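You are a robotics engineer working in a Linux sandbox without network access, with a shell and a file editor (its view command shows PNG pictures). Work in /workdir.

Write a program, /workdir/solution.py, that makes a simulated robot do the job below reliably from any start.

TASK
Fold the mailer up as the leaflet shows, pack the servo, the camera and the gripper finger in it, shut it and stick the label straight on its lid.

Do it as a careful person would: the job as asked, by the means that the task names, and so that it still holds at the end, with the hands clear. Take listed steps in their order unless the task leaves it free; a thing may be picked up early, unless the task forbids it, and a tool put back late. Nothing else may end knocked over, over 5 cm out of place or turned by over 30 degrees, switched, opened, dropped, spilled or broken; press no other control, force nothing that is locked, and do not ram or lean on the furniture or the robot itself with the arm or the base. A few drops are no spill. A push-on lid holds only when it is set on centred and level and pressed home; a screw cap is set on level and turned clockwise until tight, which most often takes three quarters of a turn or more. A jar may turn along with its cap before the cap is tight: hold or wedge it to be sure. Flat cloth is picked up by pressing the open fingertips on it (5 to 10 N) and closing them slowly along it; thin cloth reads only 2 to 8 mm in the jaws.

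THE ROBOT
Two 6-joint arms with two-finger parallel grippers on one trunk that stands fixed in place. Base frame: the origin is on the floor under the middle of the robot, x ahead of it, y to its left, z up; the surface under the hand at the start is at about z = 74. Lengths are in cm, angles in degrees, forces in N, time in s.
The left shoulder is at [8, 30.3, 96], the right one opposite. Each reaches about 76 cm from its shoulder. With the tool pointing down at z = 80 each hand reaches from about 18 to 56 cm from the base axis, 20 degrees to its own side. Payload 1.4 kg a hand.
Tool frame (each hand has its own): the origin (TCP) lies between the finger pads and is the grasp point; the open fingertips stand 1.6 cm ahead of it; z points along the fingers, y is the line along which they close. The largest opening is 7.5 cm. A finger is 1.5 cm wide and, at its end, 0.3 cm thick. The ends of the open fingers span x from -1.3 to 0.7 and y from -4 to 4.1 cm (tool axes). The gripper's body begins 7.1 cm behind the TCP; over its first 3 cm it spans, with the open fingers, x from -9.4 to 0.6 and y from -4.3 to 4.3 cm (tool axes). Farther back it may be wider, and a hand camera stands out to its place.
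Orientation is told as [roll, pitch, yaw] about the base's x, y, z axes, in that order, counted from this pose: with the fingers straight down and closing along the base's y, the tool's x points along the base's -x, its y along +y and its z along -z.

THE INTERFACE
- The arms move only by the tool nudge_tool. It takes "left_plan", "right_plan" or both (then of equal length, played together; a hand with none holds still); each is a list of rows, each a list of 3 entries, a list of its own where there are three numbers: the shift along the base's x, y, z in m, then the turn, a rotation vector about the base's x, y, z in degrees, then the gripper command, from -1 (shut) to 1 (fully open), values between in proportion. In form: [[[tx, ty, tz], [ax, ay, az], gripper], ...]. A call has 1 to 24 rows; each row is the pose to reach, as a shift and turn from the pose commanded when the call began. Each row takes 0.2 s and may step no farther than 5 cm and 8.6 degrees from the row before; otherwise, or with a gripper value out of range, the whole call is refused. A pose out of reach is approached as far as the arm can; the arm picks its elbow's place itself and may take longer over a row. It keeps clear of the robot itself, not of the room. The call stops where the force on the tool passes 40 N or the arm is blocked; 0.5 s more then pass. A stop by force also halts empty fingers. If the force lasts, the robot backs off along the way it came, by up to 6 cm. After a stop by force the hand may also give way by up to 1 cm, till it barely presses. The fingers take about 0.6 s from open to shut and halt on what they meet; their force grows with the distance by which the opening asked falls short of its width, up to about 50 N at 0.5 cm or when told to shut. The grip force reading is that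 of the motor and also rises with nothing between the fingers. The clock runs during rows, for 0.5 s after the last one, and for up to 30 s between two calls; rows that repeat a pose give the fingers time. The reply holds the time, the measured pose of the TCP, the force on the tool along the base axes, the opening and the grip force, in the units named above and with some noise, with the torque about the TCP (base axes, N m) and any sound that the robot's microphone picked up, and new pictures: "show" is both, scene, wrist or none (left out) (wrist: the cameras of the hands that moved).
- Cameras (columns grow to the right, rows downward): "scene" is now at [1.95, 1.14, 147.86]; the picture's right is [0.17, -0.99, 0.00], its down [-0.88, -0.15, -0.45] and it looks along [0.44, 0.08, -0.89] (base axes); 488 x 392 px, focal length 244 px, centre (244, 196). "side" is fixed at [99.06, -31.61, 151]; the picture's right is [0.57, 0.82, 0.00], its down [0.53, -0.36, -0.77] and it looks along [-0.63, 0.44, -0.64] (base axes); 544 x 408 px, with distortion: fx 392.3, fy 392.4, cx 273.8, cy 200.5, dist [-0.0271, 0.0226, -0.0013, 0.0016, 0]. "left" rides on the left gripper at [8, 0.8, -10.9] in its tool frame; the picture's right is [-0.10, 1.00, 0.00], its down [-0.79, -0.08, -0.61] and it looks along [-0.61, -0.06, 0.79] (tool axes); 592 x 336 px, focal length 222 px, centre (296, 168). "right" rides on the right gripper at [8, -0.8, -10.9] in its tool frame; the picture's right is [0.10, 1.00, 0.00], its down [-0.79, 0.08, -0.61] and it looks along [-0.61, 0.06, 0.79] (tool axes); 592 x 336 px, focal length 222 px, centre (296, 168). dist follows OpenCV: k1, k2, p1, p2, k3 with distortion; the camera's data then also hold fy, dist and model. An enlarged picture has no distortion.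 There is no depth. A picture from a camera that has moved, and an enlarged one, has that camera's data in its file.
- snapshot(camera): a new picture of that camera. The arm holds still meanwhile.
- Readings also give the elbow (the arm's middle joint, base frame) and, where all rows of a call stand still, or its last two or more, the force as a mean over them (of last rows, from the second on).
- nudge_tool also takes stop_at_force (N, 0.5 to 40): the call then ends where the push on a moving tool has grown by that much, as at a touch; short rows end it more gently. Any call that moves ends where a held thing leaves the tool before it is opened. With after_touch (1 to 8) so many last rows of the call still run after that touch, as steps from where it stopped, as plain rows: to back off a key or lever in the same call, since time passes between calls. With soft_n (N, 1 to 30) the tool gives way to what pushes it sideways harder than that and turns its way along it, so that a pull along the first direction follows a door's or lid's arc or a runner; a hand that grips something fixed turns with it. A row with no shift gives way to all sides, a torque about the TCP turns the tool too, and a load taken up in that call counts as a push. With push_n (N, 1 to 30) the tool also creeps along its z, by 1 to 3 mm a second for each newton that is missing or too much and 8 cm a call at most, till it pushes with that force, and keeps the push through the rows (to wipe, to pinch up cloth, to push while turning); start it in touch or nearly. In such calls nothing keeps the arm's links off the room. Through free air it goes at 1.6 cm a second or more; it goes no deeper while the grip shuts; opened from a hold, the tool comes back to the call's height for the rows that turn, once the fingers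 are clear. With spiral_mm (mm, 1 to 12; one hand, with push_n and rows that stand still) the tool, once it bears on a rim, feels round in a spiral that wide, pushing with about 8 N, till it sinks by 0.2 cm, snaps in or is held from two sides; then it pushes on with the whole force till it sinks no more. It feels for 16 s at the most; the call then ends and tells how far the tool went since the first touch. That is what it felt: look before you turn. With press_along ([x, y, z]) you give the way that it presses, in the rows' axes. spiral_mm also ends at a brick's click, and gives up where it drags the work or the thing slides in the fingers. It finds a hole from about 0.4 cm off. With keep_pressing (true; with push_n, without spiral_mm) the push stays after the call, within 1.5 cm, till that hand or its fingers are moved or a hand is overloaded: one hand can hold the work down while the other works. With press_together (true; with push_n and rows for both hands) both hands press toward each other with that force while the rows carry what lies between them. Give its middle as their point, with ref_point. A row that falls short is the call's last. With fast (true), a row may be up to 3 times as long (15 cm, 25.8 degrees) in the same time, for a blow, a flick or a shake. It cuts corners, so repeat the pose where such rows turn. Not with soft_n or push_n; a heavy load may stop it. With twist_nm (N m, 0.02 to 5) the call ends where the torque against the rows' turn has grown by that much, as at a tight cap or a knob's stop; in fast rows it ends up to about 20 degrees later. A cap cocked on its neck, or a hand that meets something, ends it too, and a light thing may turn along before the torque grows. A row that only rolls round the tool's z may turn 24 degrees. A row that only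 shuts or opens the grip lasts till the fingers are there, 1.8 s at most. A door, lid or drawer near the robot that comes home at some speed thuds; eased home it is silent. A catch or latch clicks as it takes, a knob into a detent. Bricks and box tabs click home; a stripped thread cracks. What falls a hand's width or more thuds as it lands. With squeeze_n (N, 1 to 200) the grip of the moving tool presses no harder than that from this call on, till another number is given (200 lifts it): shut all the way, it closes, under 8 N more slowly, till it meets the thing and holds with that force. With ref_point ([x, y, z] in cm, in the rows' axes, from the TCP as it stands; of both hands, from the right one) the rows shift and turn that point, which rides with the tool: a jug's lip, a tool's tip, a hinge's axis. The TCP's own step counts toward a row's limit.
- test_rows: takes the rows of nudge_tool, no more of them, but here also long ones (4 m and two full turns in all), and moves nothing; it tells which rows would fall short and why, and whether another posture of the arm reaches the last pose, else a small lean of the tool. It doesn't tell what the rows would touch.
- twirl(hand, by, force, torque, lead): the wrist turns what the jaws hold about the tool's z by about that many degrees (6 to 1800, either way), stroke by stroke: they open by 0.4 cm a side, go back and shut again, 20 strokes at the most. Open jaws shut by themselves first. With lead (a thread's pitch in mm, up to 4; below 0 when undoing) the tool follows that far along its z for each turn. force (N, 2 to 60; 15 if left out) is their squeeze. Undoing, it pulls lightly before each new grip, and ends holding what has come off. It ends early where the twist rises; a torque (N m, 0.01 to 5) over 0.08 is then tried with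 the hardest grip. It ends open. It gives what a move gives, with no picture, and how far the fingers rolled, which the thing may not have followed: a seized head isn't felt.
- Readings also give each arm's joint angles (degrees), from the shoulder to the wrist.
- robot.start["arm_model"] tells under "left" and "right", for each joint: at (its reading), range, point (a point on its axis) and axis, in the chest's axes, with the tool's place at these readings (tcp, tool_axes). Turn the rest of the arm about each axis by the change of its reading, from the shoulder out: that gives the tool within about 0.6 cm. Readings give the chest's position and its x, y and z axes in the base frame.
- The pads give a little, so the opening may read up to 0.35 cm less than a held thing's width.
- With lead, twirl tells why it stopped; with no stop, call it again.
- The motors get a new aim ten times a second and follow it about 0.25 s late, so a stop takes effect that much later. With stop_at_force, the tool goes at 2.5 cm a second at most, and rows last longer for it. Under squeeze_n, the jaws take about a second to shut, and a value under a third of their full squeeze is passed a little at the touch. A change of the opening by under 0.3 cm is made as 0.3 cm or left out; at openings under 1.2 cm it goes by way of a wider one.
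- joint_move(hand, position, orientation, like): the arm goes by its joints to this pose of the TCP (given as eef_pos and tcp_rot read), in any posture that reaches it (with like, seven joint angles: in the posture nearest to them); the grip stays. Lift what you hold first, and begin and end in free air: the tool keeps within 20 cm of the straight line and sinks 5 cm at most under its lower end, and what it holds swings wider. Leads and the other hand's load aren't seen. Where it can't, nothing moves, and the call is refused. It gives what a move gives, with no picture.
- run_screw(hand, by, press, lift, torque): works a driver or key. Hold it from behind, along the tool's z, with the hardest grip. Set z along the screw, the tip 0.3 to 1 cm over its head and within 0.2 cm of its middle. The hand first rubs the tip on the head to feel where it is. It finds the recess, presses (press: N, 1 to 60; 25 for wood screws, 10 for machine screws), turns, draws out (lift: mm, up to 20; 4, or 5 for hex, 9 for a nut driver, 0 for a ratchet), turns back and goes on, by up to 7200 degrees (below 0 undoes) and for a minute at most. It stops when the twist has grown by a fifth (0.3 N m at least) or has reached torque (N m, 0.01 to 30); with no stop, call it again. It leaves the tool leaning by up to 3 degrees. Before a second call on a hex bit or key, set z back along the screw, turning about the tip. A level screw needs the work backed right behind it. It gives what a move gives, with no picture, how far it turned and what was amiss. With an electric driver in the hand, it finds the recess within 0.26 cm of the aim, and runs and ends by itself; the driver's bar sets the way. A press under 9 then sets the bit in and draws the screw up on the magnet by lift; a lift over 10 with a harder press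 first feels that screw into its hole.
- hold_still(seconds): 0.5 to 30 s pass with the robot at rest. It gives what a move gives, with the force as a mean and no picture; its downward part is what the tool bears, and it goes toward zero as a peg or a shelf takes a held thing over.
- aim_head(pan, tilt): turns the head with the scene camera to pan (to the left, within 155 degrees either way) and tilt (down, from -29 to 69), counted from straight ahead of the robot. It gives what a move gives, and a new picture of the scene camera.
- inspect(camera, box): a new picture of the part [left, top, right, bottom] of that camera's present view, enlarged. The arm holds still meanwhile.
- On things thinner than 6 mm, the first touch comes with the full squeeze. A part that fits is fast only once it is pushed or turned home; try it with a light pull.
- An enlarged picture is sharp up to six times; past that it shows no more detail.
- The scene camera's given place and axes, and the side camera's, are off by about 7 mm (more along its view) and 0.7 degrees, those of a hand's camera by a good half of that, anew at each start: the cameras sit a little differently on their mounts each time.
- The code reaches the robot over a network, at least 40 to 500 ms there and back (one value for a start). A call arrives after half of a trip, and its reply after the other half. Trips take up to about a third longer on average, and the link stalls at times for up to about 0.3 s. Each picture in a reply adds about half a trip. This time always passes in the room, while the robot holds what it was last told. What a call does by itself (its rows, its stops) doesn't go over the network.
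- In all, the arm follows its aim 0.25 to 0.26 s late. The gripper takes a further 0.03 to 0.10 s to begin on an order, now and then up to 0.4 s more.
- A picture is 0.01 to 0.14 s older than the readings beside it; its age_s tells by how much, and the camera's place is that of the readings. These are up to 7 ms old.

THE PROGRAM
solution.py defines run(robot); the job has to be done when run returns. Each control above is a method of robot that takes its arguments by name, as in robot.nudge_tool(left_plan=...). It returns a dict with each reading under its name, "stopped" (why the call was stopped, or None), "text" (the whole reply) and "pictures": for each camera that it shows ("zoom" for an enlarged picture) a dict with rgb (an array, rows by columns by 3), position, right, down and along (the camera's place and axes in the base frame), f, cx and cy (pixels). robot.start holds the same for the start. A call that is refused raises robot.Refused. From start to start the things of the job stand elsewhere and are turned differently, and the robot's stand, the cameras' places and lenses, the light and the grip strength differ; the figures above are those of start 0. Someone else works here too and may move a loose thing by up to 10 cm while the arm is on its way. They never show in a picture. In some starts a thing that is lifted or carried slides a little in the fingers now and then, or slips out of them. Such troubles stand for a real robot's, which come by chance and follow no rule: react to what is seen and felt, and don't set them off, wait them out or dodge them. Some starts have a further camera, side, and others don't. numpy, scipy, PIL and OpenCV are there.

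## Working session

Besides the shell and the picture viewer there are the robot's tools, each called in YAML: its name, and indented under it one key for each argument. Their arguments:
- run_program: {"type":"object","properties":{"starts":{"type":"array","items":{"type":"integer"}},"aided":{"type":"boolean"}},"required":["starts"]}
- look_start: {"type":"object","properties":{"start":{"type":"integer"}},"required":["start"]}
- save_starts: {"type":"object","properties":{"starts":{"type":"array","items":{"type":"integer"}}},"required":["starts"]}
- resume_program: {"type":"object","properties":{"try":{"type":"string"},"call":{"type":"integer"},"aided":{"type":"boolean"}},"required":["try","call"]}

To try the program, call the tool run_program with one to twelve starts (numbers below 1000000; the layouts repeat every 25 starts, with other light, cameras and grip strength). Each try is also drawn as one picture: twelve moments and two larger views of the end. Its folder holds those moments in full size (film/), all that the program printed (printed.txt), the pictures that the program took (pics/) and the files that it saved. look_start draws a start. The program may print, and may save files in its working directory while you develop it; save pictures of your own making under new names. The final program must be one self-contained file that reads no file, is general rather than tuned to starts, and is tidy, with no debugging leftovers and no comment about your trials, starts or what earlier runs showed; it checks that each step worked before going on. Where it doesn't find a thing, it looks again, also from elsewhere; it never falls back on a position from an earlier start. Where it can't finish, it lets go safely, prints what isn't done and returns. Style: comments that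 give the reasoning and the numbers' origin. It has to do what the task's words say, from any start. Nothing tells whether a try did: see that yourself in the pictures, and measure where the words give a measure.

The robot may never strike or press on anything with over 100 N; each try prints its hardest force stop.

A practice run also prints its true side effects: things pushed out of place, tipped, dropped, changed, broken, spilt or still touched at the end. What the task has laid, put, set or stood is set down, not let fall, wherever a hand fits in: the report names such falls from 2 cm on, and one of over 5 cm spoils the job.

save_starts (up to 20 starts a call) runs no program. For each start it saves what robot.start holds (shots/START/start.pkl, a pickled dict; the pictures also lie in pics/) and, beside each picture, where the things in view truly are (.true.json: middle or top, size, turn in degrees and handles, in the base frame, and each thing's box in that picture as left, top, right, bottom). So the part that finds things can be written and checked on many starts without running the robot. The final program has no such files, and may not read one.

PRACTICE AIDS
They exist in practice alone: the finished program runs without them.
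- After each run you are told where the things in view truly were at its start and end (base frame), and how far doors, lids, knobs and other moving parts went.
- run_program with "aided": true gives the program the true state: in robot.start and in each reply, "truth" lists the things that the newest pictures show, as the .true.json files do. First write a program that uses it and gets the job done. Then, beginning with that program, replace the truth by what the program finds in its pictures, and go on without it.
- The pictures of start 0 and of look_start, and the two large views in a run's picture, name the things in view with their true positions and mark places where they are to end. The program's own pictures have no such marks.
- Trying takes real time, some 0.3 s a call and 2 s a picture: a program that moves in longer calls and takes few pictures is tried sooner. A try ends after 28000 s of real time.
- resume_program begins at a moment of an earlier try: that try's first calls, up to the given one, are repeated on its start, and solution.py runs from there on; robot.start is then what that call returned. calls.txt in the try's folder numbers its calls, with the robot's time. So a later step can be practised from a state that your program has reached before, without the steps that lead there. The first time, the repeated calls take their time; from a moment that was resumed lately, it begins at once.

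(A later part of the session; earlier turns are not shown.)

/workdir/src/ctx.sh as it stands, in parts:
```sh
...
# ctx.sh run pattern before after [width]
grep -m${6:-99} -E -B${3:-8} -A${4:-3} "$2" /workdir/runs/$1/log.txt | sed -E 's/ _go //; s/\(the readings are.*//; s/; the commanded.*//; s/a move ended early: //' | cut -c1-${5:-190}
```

```bash
cd /workdir; cat src/p3.py; sed -n 1,135p src/p0.py
```

```text
# ---------------------------------------------------------------- looking and keeping clear

ROOM = Chart((0, -80), (100, 80), 0.5)
AHEAD = flat(39, 0, -90)     # the mailer's frame when it lies straight before the robot
PLATE = 15.5                 # the robot's own base plate reaches this far ahead, and this high


def hand_points(gap):
    """Points on a hand's fingers, body, camera and wrist, in the tool's frame."""
    points = [(x, s * (gap / 2 + np.interp(z, [-7.1, 1.6], [1.8, 0.3])), z)
              for s in (-1, 1) for z in np.arange(1.6, -7.1, -1)
              for x in np.linspace(np.interp(z, [-4.5, -3.4, 1.6], [-9.4, -5, -0.6]), 0.65, 5)]
    points += itertools.product(np.linspace(-9.4, 0.6, 5), (-4.3, 0, 4.3), (-7.1, -10.1))
    points += itertools.product((6.3, 10.3), (-2.9, 2.9), (-10.5, -14.5))
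    points += itertools.product((-7.9, -0.9), (-3.5, 3.5), (-15, -20))
    return np.array(points)


def footprint(frame, outlines, margin=0):
    """The cells of ROOM under outlines that are given in `frame`."""
    image = np.zeros(ROOM.shape, np.uint8)
    for outline in outlines:
        paint(image, ROOM.pixel(apply(frame, raised(outline, 0))))
    return grown(image, round(margin / ROOM.cell)) > 0


class Bench:
    """The robot at its table: where things are, and where a hand may go."""

    def __init__(self, robot):
        self.arms = Arms(robot)
        self.mount = {camera: np.eye(4) for camera in HANDS + ('scene',)}
        self.overview = None             # the scene camera's last whole picture
        self.M, self.folds = None, {}    # the mailer's frame and how far its creases are bent
        self.spares = {}                 # the frames of the spares
        self.label = None                # the label's frame on its feeder
        self.edge = None                 # x of the table's front edge
        self.fixtures = np.zeros(ROOM.shape)

    def at(self, *arguments, **more):
        return aim(self.M, *arguments, **more)

    def go(self, **paths):
        return self.arms.go(**paths)

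    def both(self, make, waypoints, **how):
        waypoints = list(waypoints)
        return self.go(**{h: [make(h, *w) for w in waypoints] for h in HANDS}, **how)

    def park(self, *hands, gap=0):
        """Out of the scene camera's sight of the table."""
        self.go(**{h: aim(AHEAD, [SIDE[h] * 38, -14, 26], lean(h, 0, 8, 10), gap) for h in hands or HANDS},
                step=4.5, swing=8)

    def view(self, camera, picture):
        view = View(picture)
        view.T = view.given @ self.mount[camera]
        if camera in HANDS:
            view.T = self.arms.correction(camera) @ view.T
        return view

    def snap(self, camera):
        return self.view(camera, self.arms.call('snapshot', camera=camera)['pictures'][camera])

    def turn_head(self, pan, tilt):
        self.overview = self.view('scene', self.arms.call('aim_head', pan=pan, tilt=tilt)['pictures']['scene'])

    def zoom(self, points, margin):
        """An enlarged picture of the scene camera with `margin` cm around these points."""
        view, points = self.overview, np.atleast_2d(points)
        pixels = view.project(points, view.given @ self.mount['scene'])
        size = np.array(view.red.shape[::-1])
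        spare = margin * view.f / norm(points.mean(0) - view.T[:3, 3])
        low, high = pixels.min(0) - spare, pixels.max(0) + spare
        span = size * np.clip(((high - low) / size).max(), 1 / 6, 1)
        corner = np.clip((low + high - span) / 2, 0, size - span)
        box_in_view = np.r_[corner, corner + span].astype(int).tolist()
        return self.view('scene', self.arms.call('inspect', camera='scene', box=box_in_view)['pictures']['zoom'])

    def mailer_view(self):
        return self.zoom(carried(folded(self.M, self.folds), EDGE_PANEL, EDGE_POINT), 7)

    def look(self, loose=None):
        """Measures the mailer's place and the creases in `loose` (name: lowest, highest angle).

        Tells whether the mailer lies elsewhere than was thought.
        """
        loose = loose or {}
        view = self.mailer_view()
        seeds = [self.M]
        for reach in (13, 30):
            score, rough = spot_mailer(view, self.M, self.folds, range(-32, 33, 4), reach)
            if score > 0.5 and max(np.divide(apart(rough, self.M), (1.2, 5))) > 1:
                seeds.append(rough)
            fits = [fit_mailer(view, M, likeliest_folds(view, M, self.folds, loose), loose) for M in seeds]
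            M, folds, count = max(fits, key=lambda fit: fit[2])
            if count >= 30:
                moved = max(np.divide(apart(M, self.M), (0.7, 3))) > 1
                self.M, self.folds = M, folds
                return moved
            view = self.snap('scene')
        raise Failed('the mailer is not where it was')

    def approach(self, make, loose=None, **how):
        """Goes to the hovering aims that `make` gives, and follows if the mailer was moved meanwhile."""
        for _ in range(3):
            self.go(**make(), **how)
            if not self.look(loose):
                return

    def find_blank(self):
        """Looks for the flat blank, turning the head if it is not in plain sight."""
        for pan, tilt in ((0, 62), (-20, 58), (20, 58)):
            self.turn_head(pan, tilt)
            score, self.M = spot_mailer(self.overview, flat(45, 0, 0), {}, range(0, 360, 4), 35)
            if score > 1:
                view = self.mailer_view()
                self.M, _, count = fit_mailer(view, self.M, {}, reaches=(16, 8, 4, 2.5))
                if count >= 40:
                    return view
        raise Failed('the mailer is not to be seen')

    def calibrate(self, station=None, touches=()):
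        """Learns where hands and cameras truly are from pictures of the flat blank, taken around `station`."""
        # Five poses near those of the work that differ in every joint: u, v, z, out, near, roll.
        poses = ((20, -6, 16, 0, 0, 25), (18, 0, 13, 14, 0, 90), (23, 6, 19, -8, 15, 105),
                 (15, -3, 14, 25, 28, 35), (23, 0, 20, -8, 0, 60))
        self.park(gap=7.5)
        self.find_blank()
        if station is None:
            # The hands keep to the blank's side of the table, but clear of the leaflet and the feeder.
            station = flat(39, np.clip(self.M[1, 3], -4, 4), -90)
        shots = []
        for u, v, z, *attitude in poses:
            reply = self.go(**{h: aim(station, [SIDE[h] * u, v, z], lean(h, *attitude), 7.5) for h in HANDS},
                            step=4.5, swing=8, hold=1, options=dict(show='wrist'))
            shots += [(h, self.arms.angles(h), self.arms.read(h), self.arms.gap(h), View(reply['pictures'][h]))
                      for h in HANDS]
        before = self.M
        self.park()
        scene = self.find_blank()
        if max(np.divide(apart(before, self.M), (0.4, 1.5))) > 1:
            raise Failed('the mailer was moved while the cameras measured it')
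        chains, mount, M, counts = fit_robot(self.arms.model, scene, shots, touches, self.M)
        if min(sum(counts[1::2]), sum(counts[2::2])) < 150:
            raise Failed('the hands\' cameras do not agree on the mailer\'s outline')
        self.arms.chain, self.mount, self.M = chains, mount, flat(*place(M))
        self.overview.T = self.overview.given @ mount['scene']
        for h in HANDS:
            self.arms.aim[h] = Aim(self.arms.true(h), 0)

    def find_spare(self, name, around=None):
        """Looks for a spare with the scene camera, then with the left hand's from several places."""
        areas = [(around - 14, around + 14)] if around is not None else []
        areas += [(vec(16, y - 32), vec(68, y + 32)) for y in (31, -10)]
        found = []
        for low, high in areas:
            corners = raised(box(low[0], high[0], low[1], high[1]), TABLE)
            found.append(spot_spare(self.zoom(corners, 0), name, low, high))
            if found[-1][0] > SURE:
                break
        guess = place(max(found, key=lambda f: f[0])[1])
        # Up to x = 44 the hand stays clear of the leaflet.
        for x, y in ((np.clip(guess[0] - 3, 22, 44), guess[1]), (34, 42), (34, 15), (30, -5)):
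            if max(score for score, _ in found) > SURE:
                break
            above = aim(flat(x, y, -90), [0, 0, 16], lean('left'), 7.5)
            if self.fits('left', [above], self.heights(2, ())):
                self.go(left=above, step=4.5, swing=8, hold=1)
                found.append(spot_spare(self.snap('left'), name, (14, y - 25), (68, y + 25)))
                self.park('left')
        score, frame = max(found, key=lambda f: f[0])
        if score < LIKELY:
            raise Failed(f'the {name} is not to be seen')
        self.spares[name] = frame

    def find_label(self):
        """Looks for the label on its feeder, and then again with the head turned toward it."""
        for pan in (0, -15, -30):
            if pan:
                self.park('right')
                self.turn_head(pan, 62)
            score, frame = spot_label(self.snap('scene'), (15, -70), (80, 20))
            frame, share = fit_label(self.zoom(frame[:3, 3], 10), frame, 0.003)
            if pan:
                self.turn_head(0, 62)
            if score > 1.3 and share > 0.5:
                self.label = frame
                return
        raise Failed('the label is not to be seen')

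    def survey(self):
        """Finds the spares, the label, the table's front edge and all that stands fixed on it."""
        view = self.overview
        colour = view.from_above(ROOM)
        table = cv2.morphologyEx(colour['table'].astype(np.uint8), cv2.MORPH_OPEN, np.ones((5, 5)))
        self.edge = np.percentile([row.argmax() for row in table if row.any()], 30) * ROOM.cell
        other = ~colour['table'] & ~footprint(self.M, OUTLINES, 1.5)
        self.find_label()
        for name in SPARES:
            self.find_spare(name)
            other &= ~footprint(self.spares[name], [disc(0, 0, 6.5)])
        feeder = np.vstack([apply(self.label, raised(FEEDER, z)) for z in (0, TABLE - LABEL_LEVEL)])
        for points in [feeder] + [apply(self.arms.true(h), hand_points(0)) for h in HANDS]:
            hidden = view.on_level(view.project(points), TABLE)[:, :2].astype(np.float32)
            other &= ~footprint(np.eye(4), [cv2.convexHull(hidden)[:, 0]], 2.5)
        self.raise_fixtures(cv2.morphologyEx(other.astype(np.uint8), cv2.MORPH_OPEN, np.ones((7, 7))))

    def raise_fixtures(self, solid):
        """Takes all that is not table to rise from its near edge as the leaflet does, by 1.35 in 1."""
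        for i in range(1, ROOM.shape[1]):
            self.fixtures[:, i] = solid[:, i] * (self.fixtures[:, i - 1] + 1.35 * ROOM.cell)
        self.fixtures[:, :int((self.edge + 2) / ROOM.cell)] = 0
        self.fixtures[:, :int(PLATE / ROOM.cell)] = PLATE

    def heights(self, margin, spares=SPARES, mailer=True, slack=0):
        """How high things stand over each cell of ROOM: each widened by `margin`, the fixtures lowered by `slack`."""
        heights = np.maximum(self.fixtures - slack, (LABEL_LEVEL - TABLE) * footprint(self.label, [FEEDER, LABEL]))
        for name in spares:
            heights = np.maximum(heights, SPARE_HEIGHT * footprint(self.spares[name], SPARES[name]['outline']))
        for T, outline in zip(folded(self.M, self.folds), OUTLINES) if mailer else ():
            top = apply(T, raised(outline, 0))[:, 2].max() - TABLE
            if top > 1:
                heights = np.maximum(heights, top * footprint(T, [outline]))
        return grown(heights, round(margin / ROOM.cell))

    def from_shoulder(self, hand, point):
        return point[:2] - self.arms.chain[hand].point[0, :2]

    def reaches(self, hand, goal):
        """Whether the arm gets there from its usual posture with 6 degrees left in each joint."""
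        chain = self.arms.chain[hand]
        start = aim(AHEAD, [SIDE[hand] * 22, 0, 10], lean(hand, 0, 10), 0).T
        q = chain.at
        for share in (0, 0.35, 0.7, 1):
            q, reached = chain.solve(between(start, goal.T, share), q, 25 if share == 1 else 5)
        return reached and np.abs(q[:, None] - chain.range).min() > 6

    def fits(self, hand, goals, heights):
        """Whether the hand is clear of all things at these aims, and reaches them."""
        for goal in goals:
            points = apply(goal.T, hand_points(goal.gap))
            under = ROOM.at(heights, points)
            if (points[:, 2] - TABLE < np.where(under > 0, under + 0.3, -0.3)).any():
                return False
        return all(self.reaches(hand, goal) for goal in goals)
"""Folds a mailer, packs three spares in it, shuts it and labels its lid.

Lengths are in cm, angles in degrees and forces in N. Most poses are given in the mailer's
frame: u to its right, v to its back (toward the lid), z up from the table.
"""
import copy
import itertools
from contextlib import suppress
from functools import partial

import cv2
import numpy as np
from scipy.ndimage import map_coordinates
from scipy.optimize import least_squares
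from scipy.spatial.distance import cdist
from scipy.spatial.transform import Rotation

HANDS = ('left', 'right')
SIDE = {'left': -1, 'right': 1}
OTHER = {'left': 'right', 'right': 'left'}
U, V, Z = np.eye(3)
TABLE = 74.0


class Failed(Exception):
    """A step did not work."""


class Stopped(Failed):
    """The robot ended a move early: it was blocked or overloaded."""


class Dropped(Failed):
    """What a hand carried has left its fingers."""


# ---------------------------------------------------------------- geometry

def vec(*values):
    return np.array(values, float)


def norm(v):
    return float(np.linalg.norm(v))


def unit(v):
    return np.asarray(v, float) / norm(v)


def sin(angle):
    return np.sin(np.radians(angle))


def cos(angle):
    return np.cos(np.radians(angle))


def heading(v):
    return float(np.degrees(np.arctan2(v[1], v[0])))


def wrap(angle, period=360):
    return (angle + period / 2) % period - period / 2


def from_rotvec(v):
    return cv2.Rodrigues(np.radians(np.asarray(v, float)))[0]


def rotvec(R):
    return np.degrees(Rotation.from_matrix(R).as_rotvec())


def turn(axis, angle):
    return from_rotvec(unit(axis) * angle)


def pose(p, R=np.eye(3)):
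    T = np.eye(4)
    T[:3, :3], T[:3, 3] = R, p
    return T


def flat(x, y, yaw, z=TABLE):
    return pose([x, y, z], turn(Z, yaw))


def place(T):
    """x, y and yaw of a frame that lies flat."""
    return vec(T[0, 3], T[1, 3], heading(T[:, 0]))


def inv(T):
    return pose(-T[:3, :3].T @ T[:3, 3], T[:3, :3].T)


def apply(T, p):
    return np.asarray(p, float) @ T[:3, :3].T + T[:3, 3]


def about(point, axis, angle):
    R = turn(axis, angle)
    return pose(point - R @ point, R)


def apart(A, B):
    """The distance and the angle between two poses."""
    return norm(A[:3, 3] - B[:3, 3]), norm(rotvec(A[:3, :3] @ B[:3, :3].T))


def between(A, B, share):
    return pose(A[:3, 3] + share * (B[:3, 3] - A[:3, 3]),
                from_rotvec(share * rotvec(B[:3, :3] @ A[:3, :3].T)) @ A[:3, :3])


def tool(z, x):
    """The tool's axes, given the way that the fingers point and the camera's side."""
    z = unit(z)
    x = unit(x - z * (x @ z))
    return np.c_[x, np.cross(z, x), z]


def lean(hand, out=0, near=0, roll=0):
    """Fingers down, the wrist leaning outward by `out` and toward the robot by `near`.

    At roll 0 the hand's camera is on the robot's side and the jaws close along u;
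    at roll 90 the camera is on the outer side and they close along v.
    """
    s = SIDE[hand]
    return turn(U, near) @ turn(V, s * out) @ turn(Z, s * roll) @ tool(-Z, -V)
```

```bash
cd /workdir; for s in 194 175; do echo "#### $s"; awk '/=== 11,0/,0' runs/109_start$s/log.txt | grep -E "===|GRI|SER\(|CAM\(|LID|FAILED|lid=" | sed -E 's/ _go //; s/\(the readings are.*//; s/; the commanded.*//; s/a move ended early: //' | cut -c1-210 | head -90; done
```

```text
#### 194
=== 11,0 packing the servo call 275 t 521 22:05:09
285   l[-34.4,6.9,3.7] e[-0.1,-0.3,-0.3] F[-1,0,-2] g3.56  SER(51.6,34.7,4.0,-130) 
286   l[-17.0,-2.4,4.0] e[0,-0.3,-0.2] F[-1,-2,-1] g3.56  SER(41.7,18.3,4.6,-180) 
288   l[-3.9,-1.7,11.5] e[-0.1,-0.2,-0.2] F[-3,-1,-1] g3.56  SER(42.2,5.3,12.2,-179) 
290   l[-5.1,-0.8,3.4] e[-0.3,-0.4,-0.3] F[-1,1,0] g3.56  SER(43.0,6.2,4.0,-179,t1) 
291   l[-5.2,-0.9,1.4] e[-0.4,-0.8,-0.8] F[0,-2,1] g3.56  SER(42.9,6.4,2.0,-179,t2) 
292   l[-5.0,-0.4,0.7] e[-0.2,-0.3,-0.1] F[1,-1,3] g3.56  SER(43.5,6.2,1.3,-179,t2) 
293   l[-4.7,0.1,0.9] e[0.1,0.2,0.2] F[-1,-1,1] g4.65  SER(43.4,6.4,1.2,180) 
=== 12,0 packing the camera call 295 t 551 22:06:04
305   l[-35.6,-13.6,3.9] e[0.1,-0.1,-0.1] F[0,0,-2] g3.33  CAM(33.5,38.1,4.3,179) 
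306   l[-17.1,-3.5,3.9] e[-0.1,-0.3,-0.3] F[0,-2,1] g3.33  CAM(43.2,19.0,4.3,179,t1) 
308   l[0.4,-3.3,11.6] e[-0.1,-0.3,-0.2] F[1,0,-1] g3.33  CAM(42.8,1.7,12.0,179,t1) 
310   l[0.5,-2.0,3.5] e[-0.1,-0.3,-0.2] F[0,0,1] g3.33  CAM(44.1,1.4,3.9,180,t1) 
311   l[0.3,-1.5,1.7] e[-0.3,-0.3,-0.5] F[1,0,0] g3.33  CAM(44.6,1.5,2.0,179,t2) 
312   l[0.3,-1.6,0.8] e[-0.3,-0.4,0.1] F[-3,-2,6] g3.33  CAM(44.5,1.5,1.2,179,t1) 
=== 13,0 packing the gripper finger call 315 t 580 22:06:54
325   l[-24.2,10.1,3.8] e[0,-0.2,-0.2] F[0,1,0] g2.55  GRI(52.5,26.1,4.0,-178) 
326   l[-16.9,0.1,4.0] e[0.1,-0.1,-0.3] F[-1,-1,1] g2.55  GRI(42.5,19.0,4.4,180) 
328   l[4.2,1.3,11.7] e[0,-0.1,0] F[-2,-1,-1] g2.55  GRI(42.9,-2.1,12.1,179,t1) 
330   l[5.1,1.6,3.4] e[-0.1,-0.4,-0.3] F[0,0,0] g2.55  GRI(43.4,-2.9,3.7,180,t1) 
331   l[5.2,1.9,2.2] e[0,-0.3,0] F[0,0,0] g2.55  SER(43.4,6.3,1.2,-180) GRI(43.6,-3.2,2.5,180,t1) 
332   l[4.9,1.9,0.9] e[-0.3,-0.3,0.1] F[-3,-2,5] g2.55  GRI(43.6,-2.9,1.3,179,t1) 
333   l[5.2,2.5,1.2] e[0,0.3,0.5] F[-1,-1,1] g3.64  MAI(45.2,1.4,0.1,-89) SER(43.3,5.7,1.2,-179) CAM(44.5,0.9,1.2,-179) GRI(43.7,-3.6,1.2,-179) 
=== 14,0 checking what is packed call 335 t 610 22:07:53
=== 15,0 bending the wings call 338 t 612 22:08:02
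344   l[-8.6,1.5,14.6] e[-0.2,-0.2,-0.5] F[-1,-2,0] g0.21 r[8.5,1.5,14.6] e[0.1,-0.3,-0.5] F[2,-2,-1] g0.21  GRI(43.5,-3.5,1.2,-177) Rw=94 Lw=93 
=== 16,0 bending the flap call 345 t 629 22:08:48
348   r[8.9,-5.6,11.6] e[0.2,-0.2,-0.1] F[0,1,-2] g1.51  lid=37 
352   r[8.1,-3.3,19.1] e[-0.2,0.1,-0.1] F[-1,0,1] g0.23  SER(43.3,5.6,1.2,-177) GRI(43.9,-3.5,1.3,-177) 
353   l[-9.1,-2.4,10.6] e[-0.4,0,-0.1] F[-1,-1,0] g0.21 r[8.1,-3.2,19.1] e[-0.2,0.2,0] F[1,1,2] g0.21  CAM(44.8,0.7,1.3,-177,t1) 
358   l[0.7,7.1,4.5] e[-0.3,0.3,-0.3] F[0,3,-1] g00  GRI(43.8,-3.6,1.4,-175,t1) 
359   l[0.9,6.7,4.9] e[-0.1,-0.1,0.1] F[-1,4,0] g00 r[8.4,-4.6,17.7] e[0.1,0.1,-0.1] F[0,0,1] g0.21  MAI(45.0,1.4,0.2,-86) SER(42.7,5.5,1.2,-175) CAM(44.2,0.8,1.2,-176) lid=40 flap=18 
360   l[0.9,6.7,4.8] e[-0.1,-0.1,0] F[0,2,0] g00 r[8.4,-5.4,15.7] e[0.1,0.1,0] F[1,-1,2] g0.21  lid=43 flap=45 
361   l[0.9,6.7,4.9] e[-0.1,0,0.1] F[-1,1,0] g00 r[8.3,-4.9,14.5] e[0,0.1,0.3] F[1,-1,2] g0.23  MAI(45.1,1.3,0.3,-84,t1) CAM(44.3,0.8,1.3,-174,t1) GRI(43.8,-3.6,1.4,-173,t1) flap=71 
362   l[0.9,6.8,5.0] e[-0.1,0,0.2] F[-1,1,0] g00 r[8.2,-4.1,13.3] e[-0.1,-0.3,0.5] F[0,-1,2] g0.23  MAI(45.2,1.2,0.7,-84,t3) SER(42.7,5.4,1.5,-173,t3) CAM(44.4,0.7,1.7,-174,t3) GRI(44.0,-3.7,2.0,-173,t3) lid=47
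364   l[1.2,6.9,5.0] e[0.2,0.1,0.2] F[-1,-1,0] g00 r[8.3,-4.8,16.2] e[0,0,-0.1] F[0,0,0] g0.21  MAI(45.1,1.5,0.3,-84,t1) SER(42.6,5.6,1.3,-173,t1) CAM(44.4,1.0,1.3,-174,t1) GRI(43.9,-3.4,1.4,-173,t1) lid=42 fla
365   l[1.0,7.0,4.7] e[0,0,-0.1] F[1,-1,0] g00 r[8.3,-4.7,16.7] e[0,0,0] F[-1,0,-2] g2.52  lid=35 
=== 17,0 shutting the lid call 366 t 666 22:10:27
   LID 42 24 False
371   l[1.0,6.9,4.6] e[0,0.1,-0.2] F[2,4,0] g00  MAI(44.7,1.6,0.1,-82) SER(42.2,5.6,1.2,-171) CAM(44.0,1.1,1.2,-172) GRI(43.7,-3.4,1.2,-171) 
376   l[1.0,6.6,4.8] e[0,-0.2,0] F[0,2,0] g00 r[1.3,-2.8,13.6] e[0.3,-0.1,-0.3] F[1,0,3] g6.21  lid=41 flap=88 
377   l[1.0,6.5,5.3] e[0,-0.3,0.5] F[0,0,0] g00 r[1.4,-2.7,12.9] e[0.4,0,0.1] F[-1,0,2] g5.33  lid=44 flap=97 
379   l[1.0,6.8,4.9] e[0,0.1,0.1] F[-1,-1,1] g00 r[1.1,-2.4,11.9] e[0.1,0.2,0.3] F[0,0,2] g3.95  lid=49 flap=121 
380   l[1.1,6.9,4.6] e[0.1,0.2,-0.2] F[0,1,0] g00 r[1.0,-3.0,10.6] e[0,0.1,0] F[1,-2,4] g3.98  lid=56 
381   l[1.1,7.0,4.6] e[0.1,0.2,-0.2] F[2,3,1] g00 r[1.0,-3.3,9.9] e[0,0.2,0.1] F[1,-1,4] g3.82  lid=62 
385   l[1.0,7.0,4.6] e[0,0.2,-0.2] F[0,0,1] g00 r[0.9,-3.9,8.8] e[-0.1,0,-0.2] F[1,-4,2] g3.59  MAI(44.9,2.0,0.1,-81) SER(42.3,6.0,1.2,-170) lid=71 flap=114 
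386   l[0.9,7.3,5.0] e[-0.1,0,0.2] F[0,-2,1] g00 r[1.2,-4.0,9.3] e[0.2,0.1,-0.1] F[0,0,-1] g4.89  CAM(44.2,1.4,1.2,-170) GRI(44.0,-3.1,1.2,-169) lid=67 flap=104 
   LID 72 108 True
=== 17,1 shutting the lid call 390 t 699 22:11:32
391   l[1.0,6.8,4.7] e[0,0,-0.1] F[1,2,-1] g00  MAI(44.5,2.1,0.1,-79) SER(41.7,6.0,1.2,-168) CAM(43.8,1.4,1.2,-168) GRI(43.7,-3.1,1.2,-167) 
393   r[0.8,-4.2,7.9] e[-0.2,-0.4,0.8] F[2,-2,21] g00  lid=83 flap=96 
   LID 90 90 True
FAILED Failed('the lid is not shut')
=== 17,0 shutting the lid call 403 t 724 22:12:11
   LID 84 90 True
=== 17,1 shutting the lid call 406 t 728 22:12:21
   LID 90 90 True
FAILED Failed('the lid is not shut')
=== 17,0 shutting the lid call 420 t 757 22:13:08
   LID 84 90 True
=== 17,1 shutting the lid call 423 t 761 22:13:18
425   l[0.9,7.0,4.6] e[-0.1,0.1,-0.2] F[0,3,0] g00  SER(41.3,5.9,1.2,-167) 
   LID 84 90 True
FAILED Failed('the lid is not shut')
STATE Ri=91 Rt=88 Ro=90 Rfe=90 Rbe=90 Lfe=90 Li=90 Rw=89 Lt=89 Lo=90 F=89 Lbe=90 Lw=89 B=90 lid=83 flap=96
#### 175
=== 11,0 packing the servo call 256 t 545 22:06:14
266   l[-36.1,3.9,3.6] e[0.2,-0.1,-0.3] F[0,0,-2] g3.56  SER(48.6,37.8,4.0,-69) 
267   l[-16.9,-3.5,4.0] e[0.1,-0.3,-0.2] F[0,1,0] g3.56  SER(41.6,19.3,4.8,-1,t1) 
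269   l[-3.6,-3.5,11.4] e[0.2,-0.3,-0.3] F[-3,-3,-1] g3.56  SER(41.7,5.9,12.1,-1,t1) 
271   l[-4.8,-1.9,3.5] e[0,-0.2,-0.2] F[0,-2,0] g3.56  SER(43.2,7.1,4.1,-1,t2) 
272   l[-5.0,-1.5,1.9] e[-0.2,-0.3,-0.4] F[-1,-1,0] g3.56  SER(43.6,7.3,2.4,-1,t2) 
273   l[-5.0,-1.7,0.7] e[-0.2,-0.5,0] F[0,0,7] g3.56  SER(43.5,7.4,1.3,-1,t2) 
274   l[-4.8,-1.3,0.8] e[0,-0.1,0.1] F[-1,-1,0] g4.64  SER(43.4,7.6,1.2,-2) 
=== 12,0 packing the camera call 276 t 580 22:07:22
286   l[-38.5,-13.8,3.9] e[0,-0.1,0] F[0,0,-1] g3.32  CAM(32.6,41.8,4.4,-151) 
287   l[-16.9,-3.4,4.1] e[0.1,-0.2,-0.2] F[0,-3,0] g3.32  CAM(42.6,19.3,4.6,178,t1) 
289   l[0.5,-3.3,11.5] e[0,-0.3,-0.3] F[-3,-2,-1] g3.32  CAM(42.3,1.8,11.7,178,t1) 
291   l[0.5,-2.0,3.4] e[-0.1,-0.3,-0.4] F[0,0,-1] g3.32  CAM(43.5,1.9,3.6,178,t2) 
292   l[0.3,-1.6,1.8] e[-0.3,-0.4,-0.4] F[-1,-2,0] g3.32  CAM(43.8,2.0,1.9,178,t1) 
293   l[0.4,-1.5,1.0] e[-0.2,-0.3,0.3] F[0,-1,5] g3.32  CAM(44.0,1.9,1.2,178,t2) 
294   l[0.7,-1.1,1.1] e[0.1,0.1,0.4] F[-1,-1,0] g4.44  CAM(44.0,1.9,1.2,178) 
=== 13,0 packing the gripper finger call 296 t 614 22:08:29
306   l[-45.5,-0.8,3.9] e[0.1,0,-0.1] F[-1,1,-1] g2.52  GRI(41.2,46.6,4.2,-156,t1) 
307   l[-16.8,0.1,4.3] e[0.2,-0.1,0.1] F[0,0,0] g2.52  GRI(41.4,19.4,4.9,179) 
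309   l[4.1,1.2,11.7] e[0,-0.2,-0.1] F[-3,-3,0] g2.52  GRI(41.9,-1.7,12.0,178,t1) 
311   l[5.1,1.7,3.6] e[-0.1,-0.3,-0.1] F[-1,0,1] g2.52  GRI(42.5,-2.4,3.9,179,t1) 
312   l[5.1,1.9,2.1] e[-0.1,-0.3,-0.2] F[0,0,0] g2.52  GRI(42.6,-2.5,2.3,179,t1) 
313   l[4.9,1.9,0.9] e[-0.3,-0.3,0.1] F[0,-3,6] g2.52  GRI(42.6,-2.3,1.3,178,t2) 
314   l[5.0,2.4,1.1] e[-0.2,0.2,0.4] F[-2,-2,0] g3.64  SER(43.4,7.2,1.2,-1) CAM(44.1,1.7,1.2,180) GRI(42.7,-2.6,1.2,179) 
=== 14,0 checking what is packed call 316 t 649 22:09:39
=== 15,0 bending the wings call 319 t 652 22:09:48
325   l[-8.4,1.7,15.0] e[0,-0.1,-0.1] F[-2,0,1] g0.20 r[8.5,1.7,14.7] e[0.1,-0.1,-0.4] F[2,-1,0] g0.20  MAI(44.4,1.9,0.1,-89) CAM(44.0,1.6,1.2,-179) GRI(42.8,-2.8,1.2,-180) Lw=92 Rw=94 
326   l[-8.3,-2.4,10.6] e[0.1,-0.1,-0.1] F[0,1,4] g0.20 r[8.8,-2.4,10.2] e[0.4,-0.1,-0.5] F[0,1,2] g0.20  GRI(42.7,-2.8,1.2,180) 
=== 16,0 bending the flap call 326 t 671 22:10:31
329   r[8.8,-5.7,11.6] e[0.1,-0.2,-0.1] F[0,1,-1] g1.52  lid=37 
334   l[-8.8,-2.4,10.6] e[-0.1,-0.1,-0.1] F[1,-2,2] g0.20 r[8.1,-3.0,19.2] e[-0.2,0.4,0] F[0,2,1] g0.24  SER(43.3,6.8,1.3,1,t1) GRI(42.9,-3.0,1.4,-179,t1) Lw=89 
339   l[1.0,7.1,4.6] e[0,0.2,-0.2] F[1,3,-1] g00  MAI(44.3,1.7,0.3,-87,t1) SER(42.9,6.8,1.3,2,t1) CAM(43.9,1.4,1.3,-177,t1) 
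340   l[1.0,6.4,4.9] e[0,-0.3,0.1] F[-1,0,0] g00 r[8.5,-4.8,17.6] e[0.2,-0.1,-0.2] F[0,-1,1] g0.24  SER(42.5,6.8,1.2,3,t1) GRI(42.5,-3.0,1.2,-177,t1) lid=41 flap=17 
341   l[0.9,6.4,5.4] e[-0.1,-0.3,0.6] F[-1,-2,1] g00 r[8.4,-5.5,15.6] e[0.1,-0.1,-0.1] F[1,0,1] g0.24  MAI(44.1,1.8,0.3,-85,t1) CAM(43.7,1.5,1.3,-175,t1) lid=45 flap=43 
342   l[1.0,6.7,4.8] e[0,-0.1,0] F[-1,-1,2] g00 r[8.2,-5.2,14.4] e[-0.1,-0.1,0.2] F[1,1,-1] g0.24  GRI(42.8,-3.0,1.7,-176,t2) flap=68 
343   l[1.0,6.7,4.8] e[0,0,0] F[0,-2,2] g00 r[8.2,-4.0,13.3] e[-0.1,-0.2,0.4] F[-1,-1,1] g0.24  MAI(44.3,1.6,0.7,-85,t3) SER(42.6,6.7,1.5,5,t3) CAM(43.9,1.4,1.8,-175,t3) GRI(42.9,-3.1,2.1,-175,t3) lid=47 flap=9
345   l[0.9,6.9,4.1] e[-0.1,0.1,-0.7] F[1,1,0] g00 r[8.3,-4.8,16.2] e[0,0,-0.2] F[0,-1,2] g0.20  MAI(44.1,1.9,0.3,-85,t1) SER(42.5,6.9,1.3,4,t1) CAM(43.7,1.6,1.4,-175,t1) GRI(42.7,-2.9,1.4,-176,t1) lid=41 flap=
346   l[0.8,6.8,4.1] e[-0.2,-0.2,-0.7] F[0,-2,0] g00 r[8.3,-4.8,16.7] e[0,-0.1,0] F[0,0,-1] g2.52  lid=34 
=== 17,0 shutting the lid call 347 t 713 22:12:41
   LID 36 48 False
352   l[0.9,7.0,4.6] e[-0.1,0.1,-0.2] F[1,3,0] g00  MAI(43.5,2.0,0.1,-83) SER(41.8,7.0,1.2,5) CAM(43.2,1.7,1.2,-174) GRI(42.3,-2.9,1.2,-174) 
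356   l[1.0,6.7,4.8] e[0,-0.1,0] F[-1,0,0] g00 r[1.2,-2.3,15.6] e[0.2,0.1,-0.1] F[-1,2,1] g7.12  lid=38 flap=73 
357   l[1.0,6.6,4.9] e[0,-0.1,0.1] F[1,3,0] g00 r[1.3,-2.6,13.9] e[0.3,0.1,0.1] F[1,-1,4] g6.20  lid=41 flap=85 
358   l[1.0,6.6,4.9] e[0,-0.1,0.1] F[1,2,0] g00 r[1.3,-2.8,12.7] e[0.3,0,-0.2] F[-1,-1,2] g5.32  lid=45 flap=98 
360   l[1.0,6.7,4.9] e[0,0,0.1] F[-1,0,1] g00 r[1.0,-2.3,11.9] e[0,0.2,0.2] F[0,0,2] g4.20  SER(41.9,7.1,1.2,7) CAM(43.3,1.8,1.2,-172) flap=120 
361   l[1.0,6.9,4.6] e[0,0.1,-0.2] F[0,1,1] g00 r[1.0,-2.9,10.8] e[0,0.2,0.2] F[1,-2,4] g3.96  lid=54 
365   l[1.1,6.9,4.6] e[0.1,0.1,-0.2] F[1,2,0] g00 r[1.1,-3.5,9.6] e[0.1,-0.1,-0.1] F[1,-1,4] g3.80  lid=63 flap=117 
369   l[1.0,7.0,4.6] e[0,0.2,-0.2] F[0,0,0] g00 r[1.1,-4.0,8.7] e[0.1,-0.2,-0.3] F[2,-2,3] g3.48  lid=71 flap=111 
   LID 72 108 True
=== 17,1 shutting the lid call 374 t 756 22:14:20
375   l[1.1,7.0,4.6] e[0.1,0.2,-0.2] F[1,3,0] g00  MAI(43.4,2.2,0.1,-81) SER(41.5,7.2,1.2,8) GRI(42.4,-2.8,1.2,-172) 
377   r[1.2,-4.2,8.0] e[0.2,-0.4,0.9] F[1,-3,22] g00  lid=83 flap=96 
   LID 90 90 True
FAILED Failed('the lid is not shut')
=== 17,0 shutting the lid call 387 t 784 22:15:12
   LID 84 90 True
=== 17,1 shutting the lid call 390 t 789 22:15:23
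392   l[0.9,7.0,4.6] e[-0.1,0.1,-0.2] F[0,3,-1] g00  SER(41.1,7.1,1.2,9) CAM(42.8,1.8,1.2,-170) 
   LID 84 90 True
FAILED Failed('the lid is not shut')
=== 17,0 shutting the lid call 404 t 821 22:16:16
   LID 84 90 True
=== 17,1 shutting the lid call 407 t 826 22:16:25
409   l[0.8,6.8,4.6] e[-0.2,0,-0.2] F[0,2,-1] g00  MAI(42.8,2.1,0.1,-79) SER(40.7,7.0,1.2,10) GRI(41.9,-3.0,1.2,-170) 
   LID 90 84 True
FAILED Failed('the lid is not shut')
STATE Li=90 Lt=90 Lo=90 Lfe=90 Lbe=90 Ri=90 Rt=89 Lw=89 Rfe=90 Ro=90 Rbe=90 Rw=89 B=90 lid=84 flap=95 F=90
```

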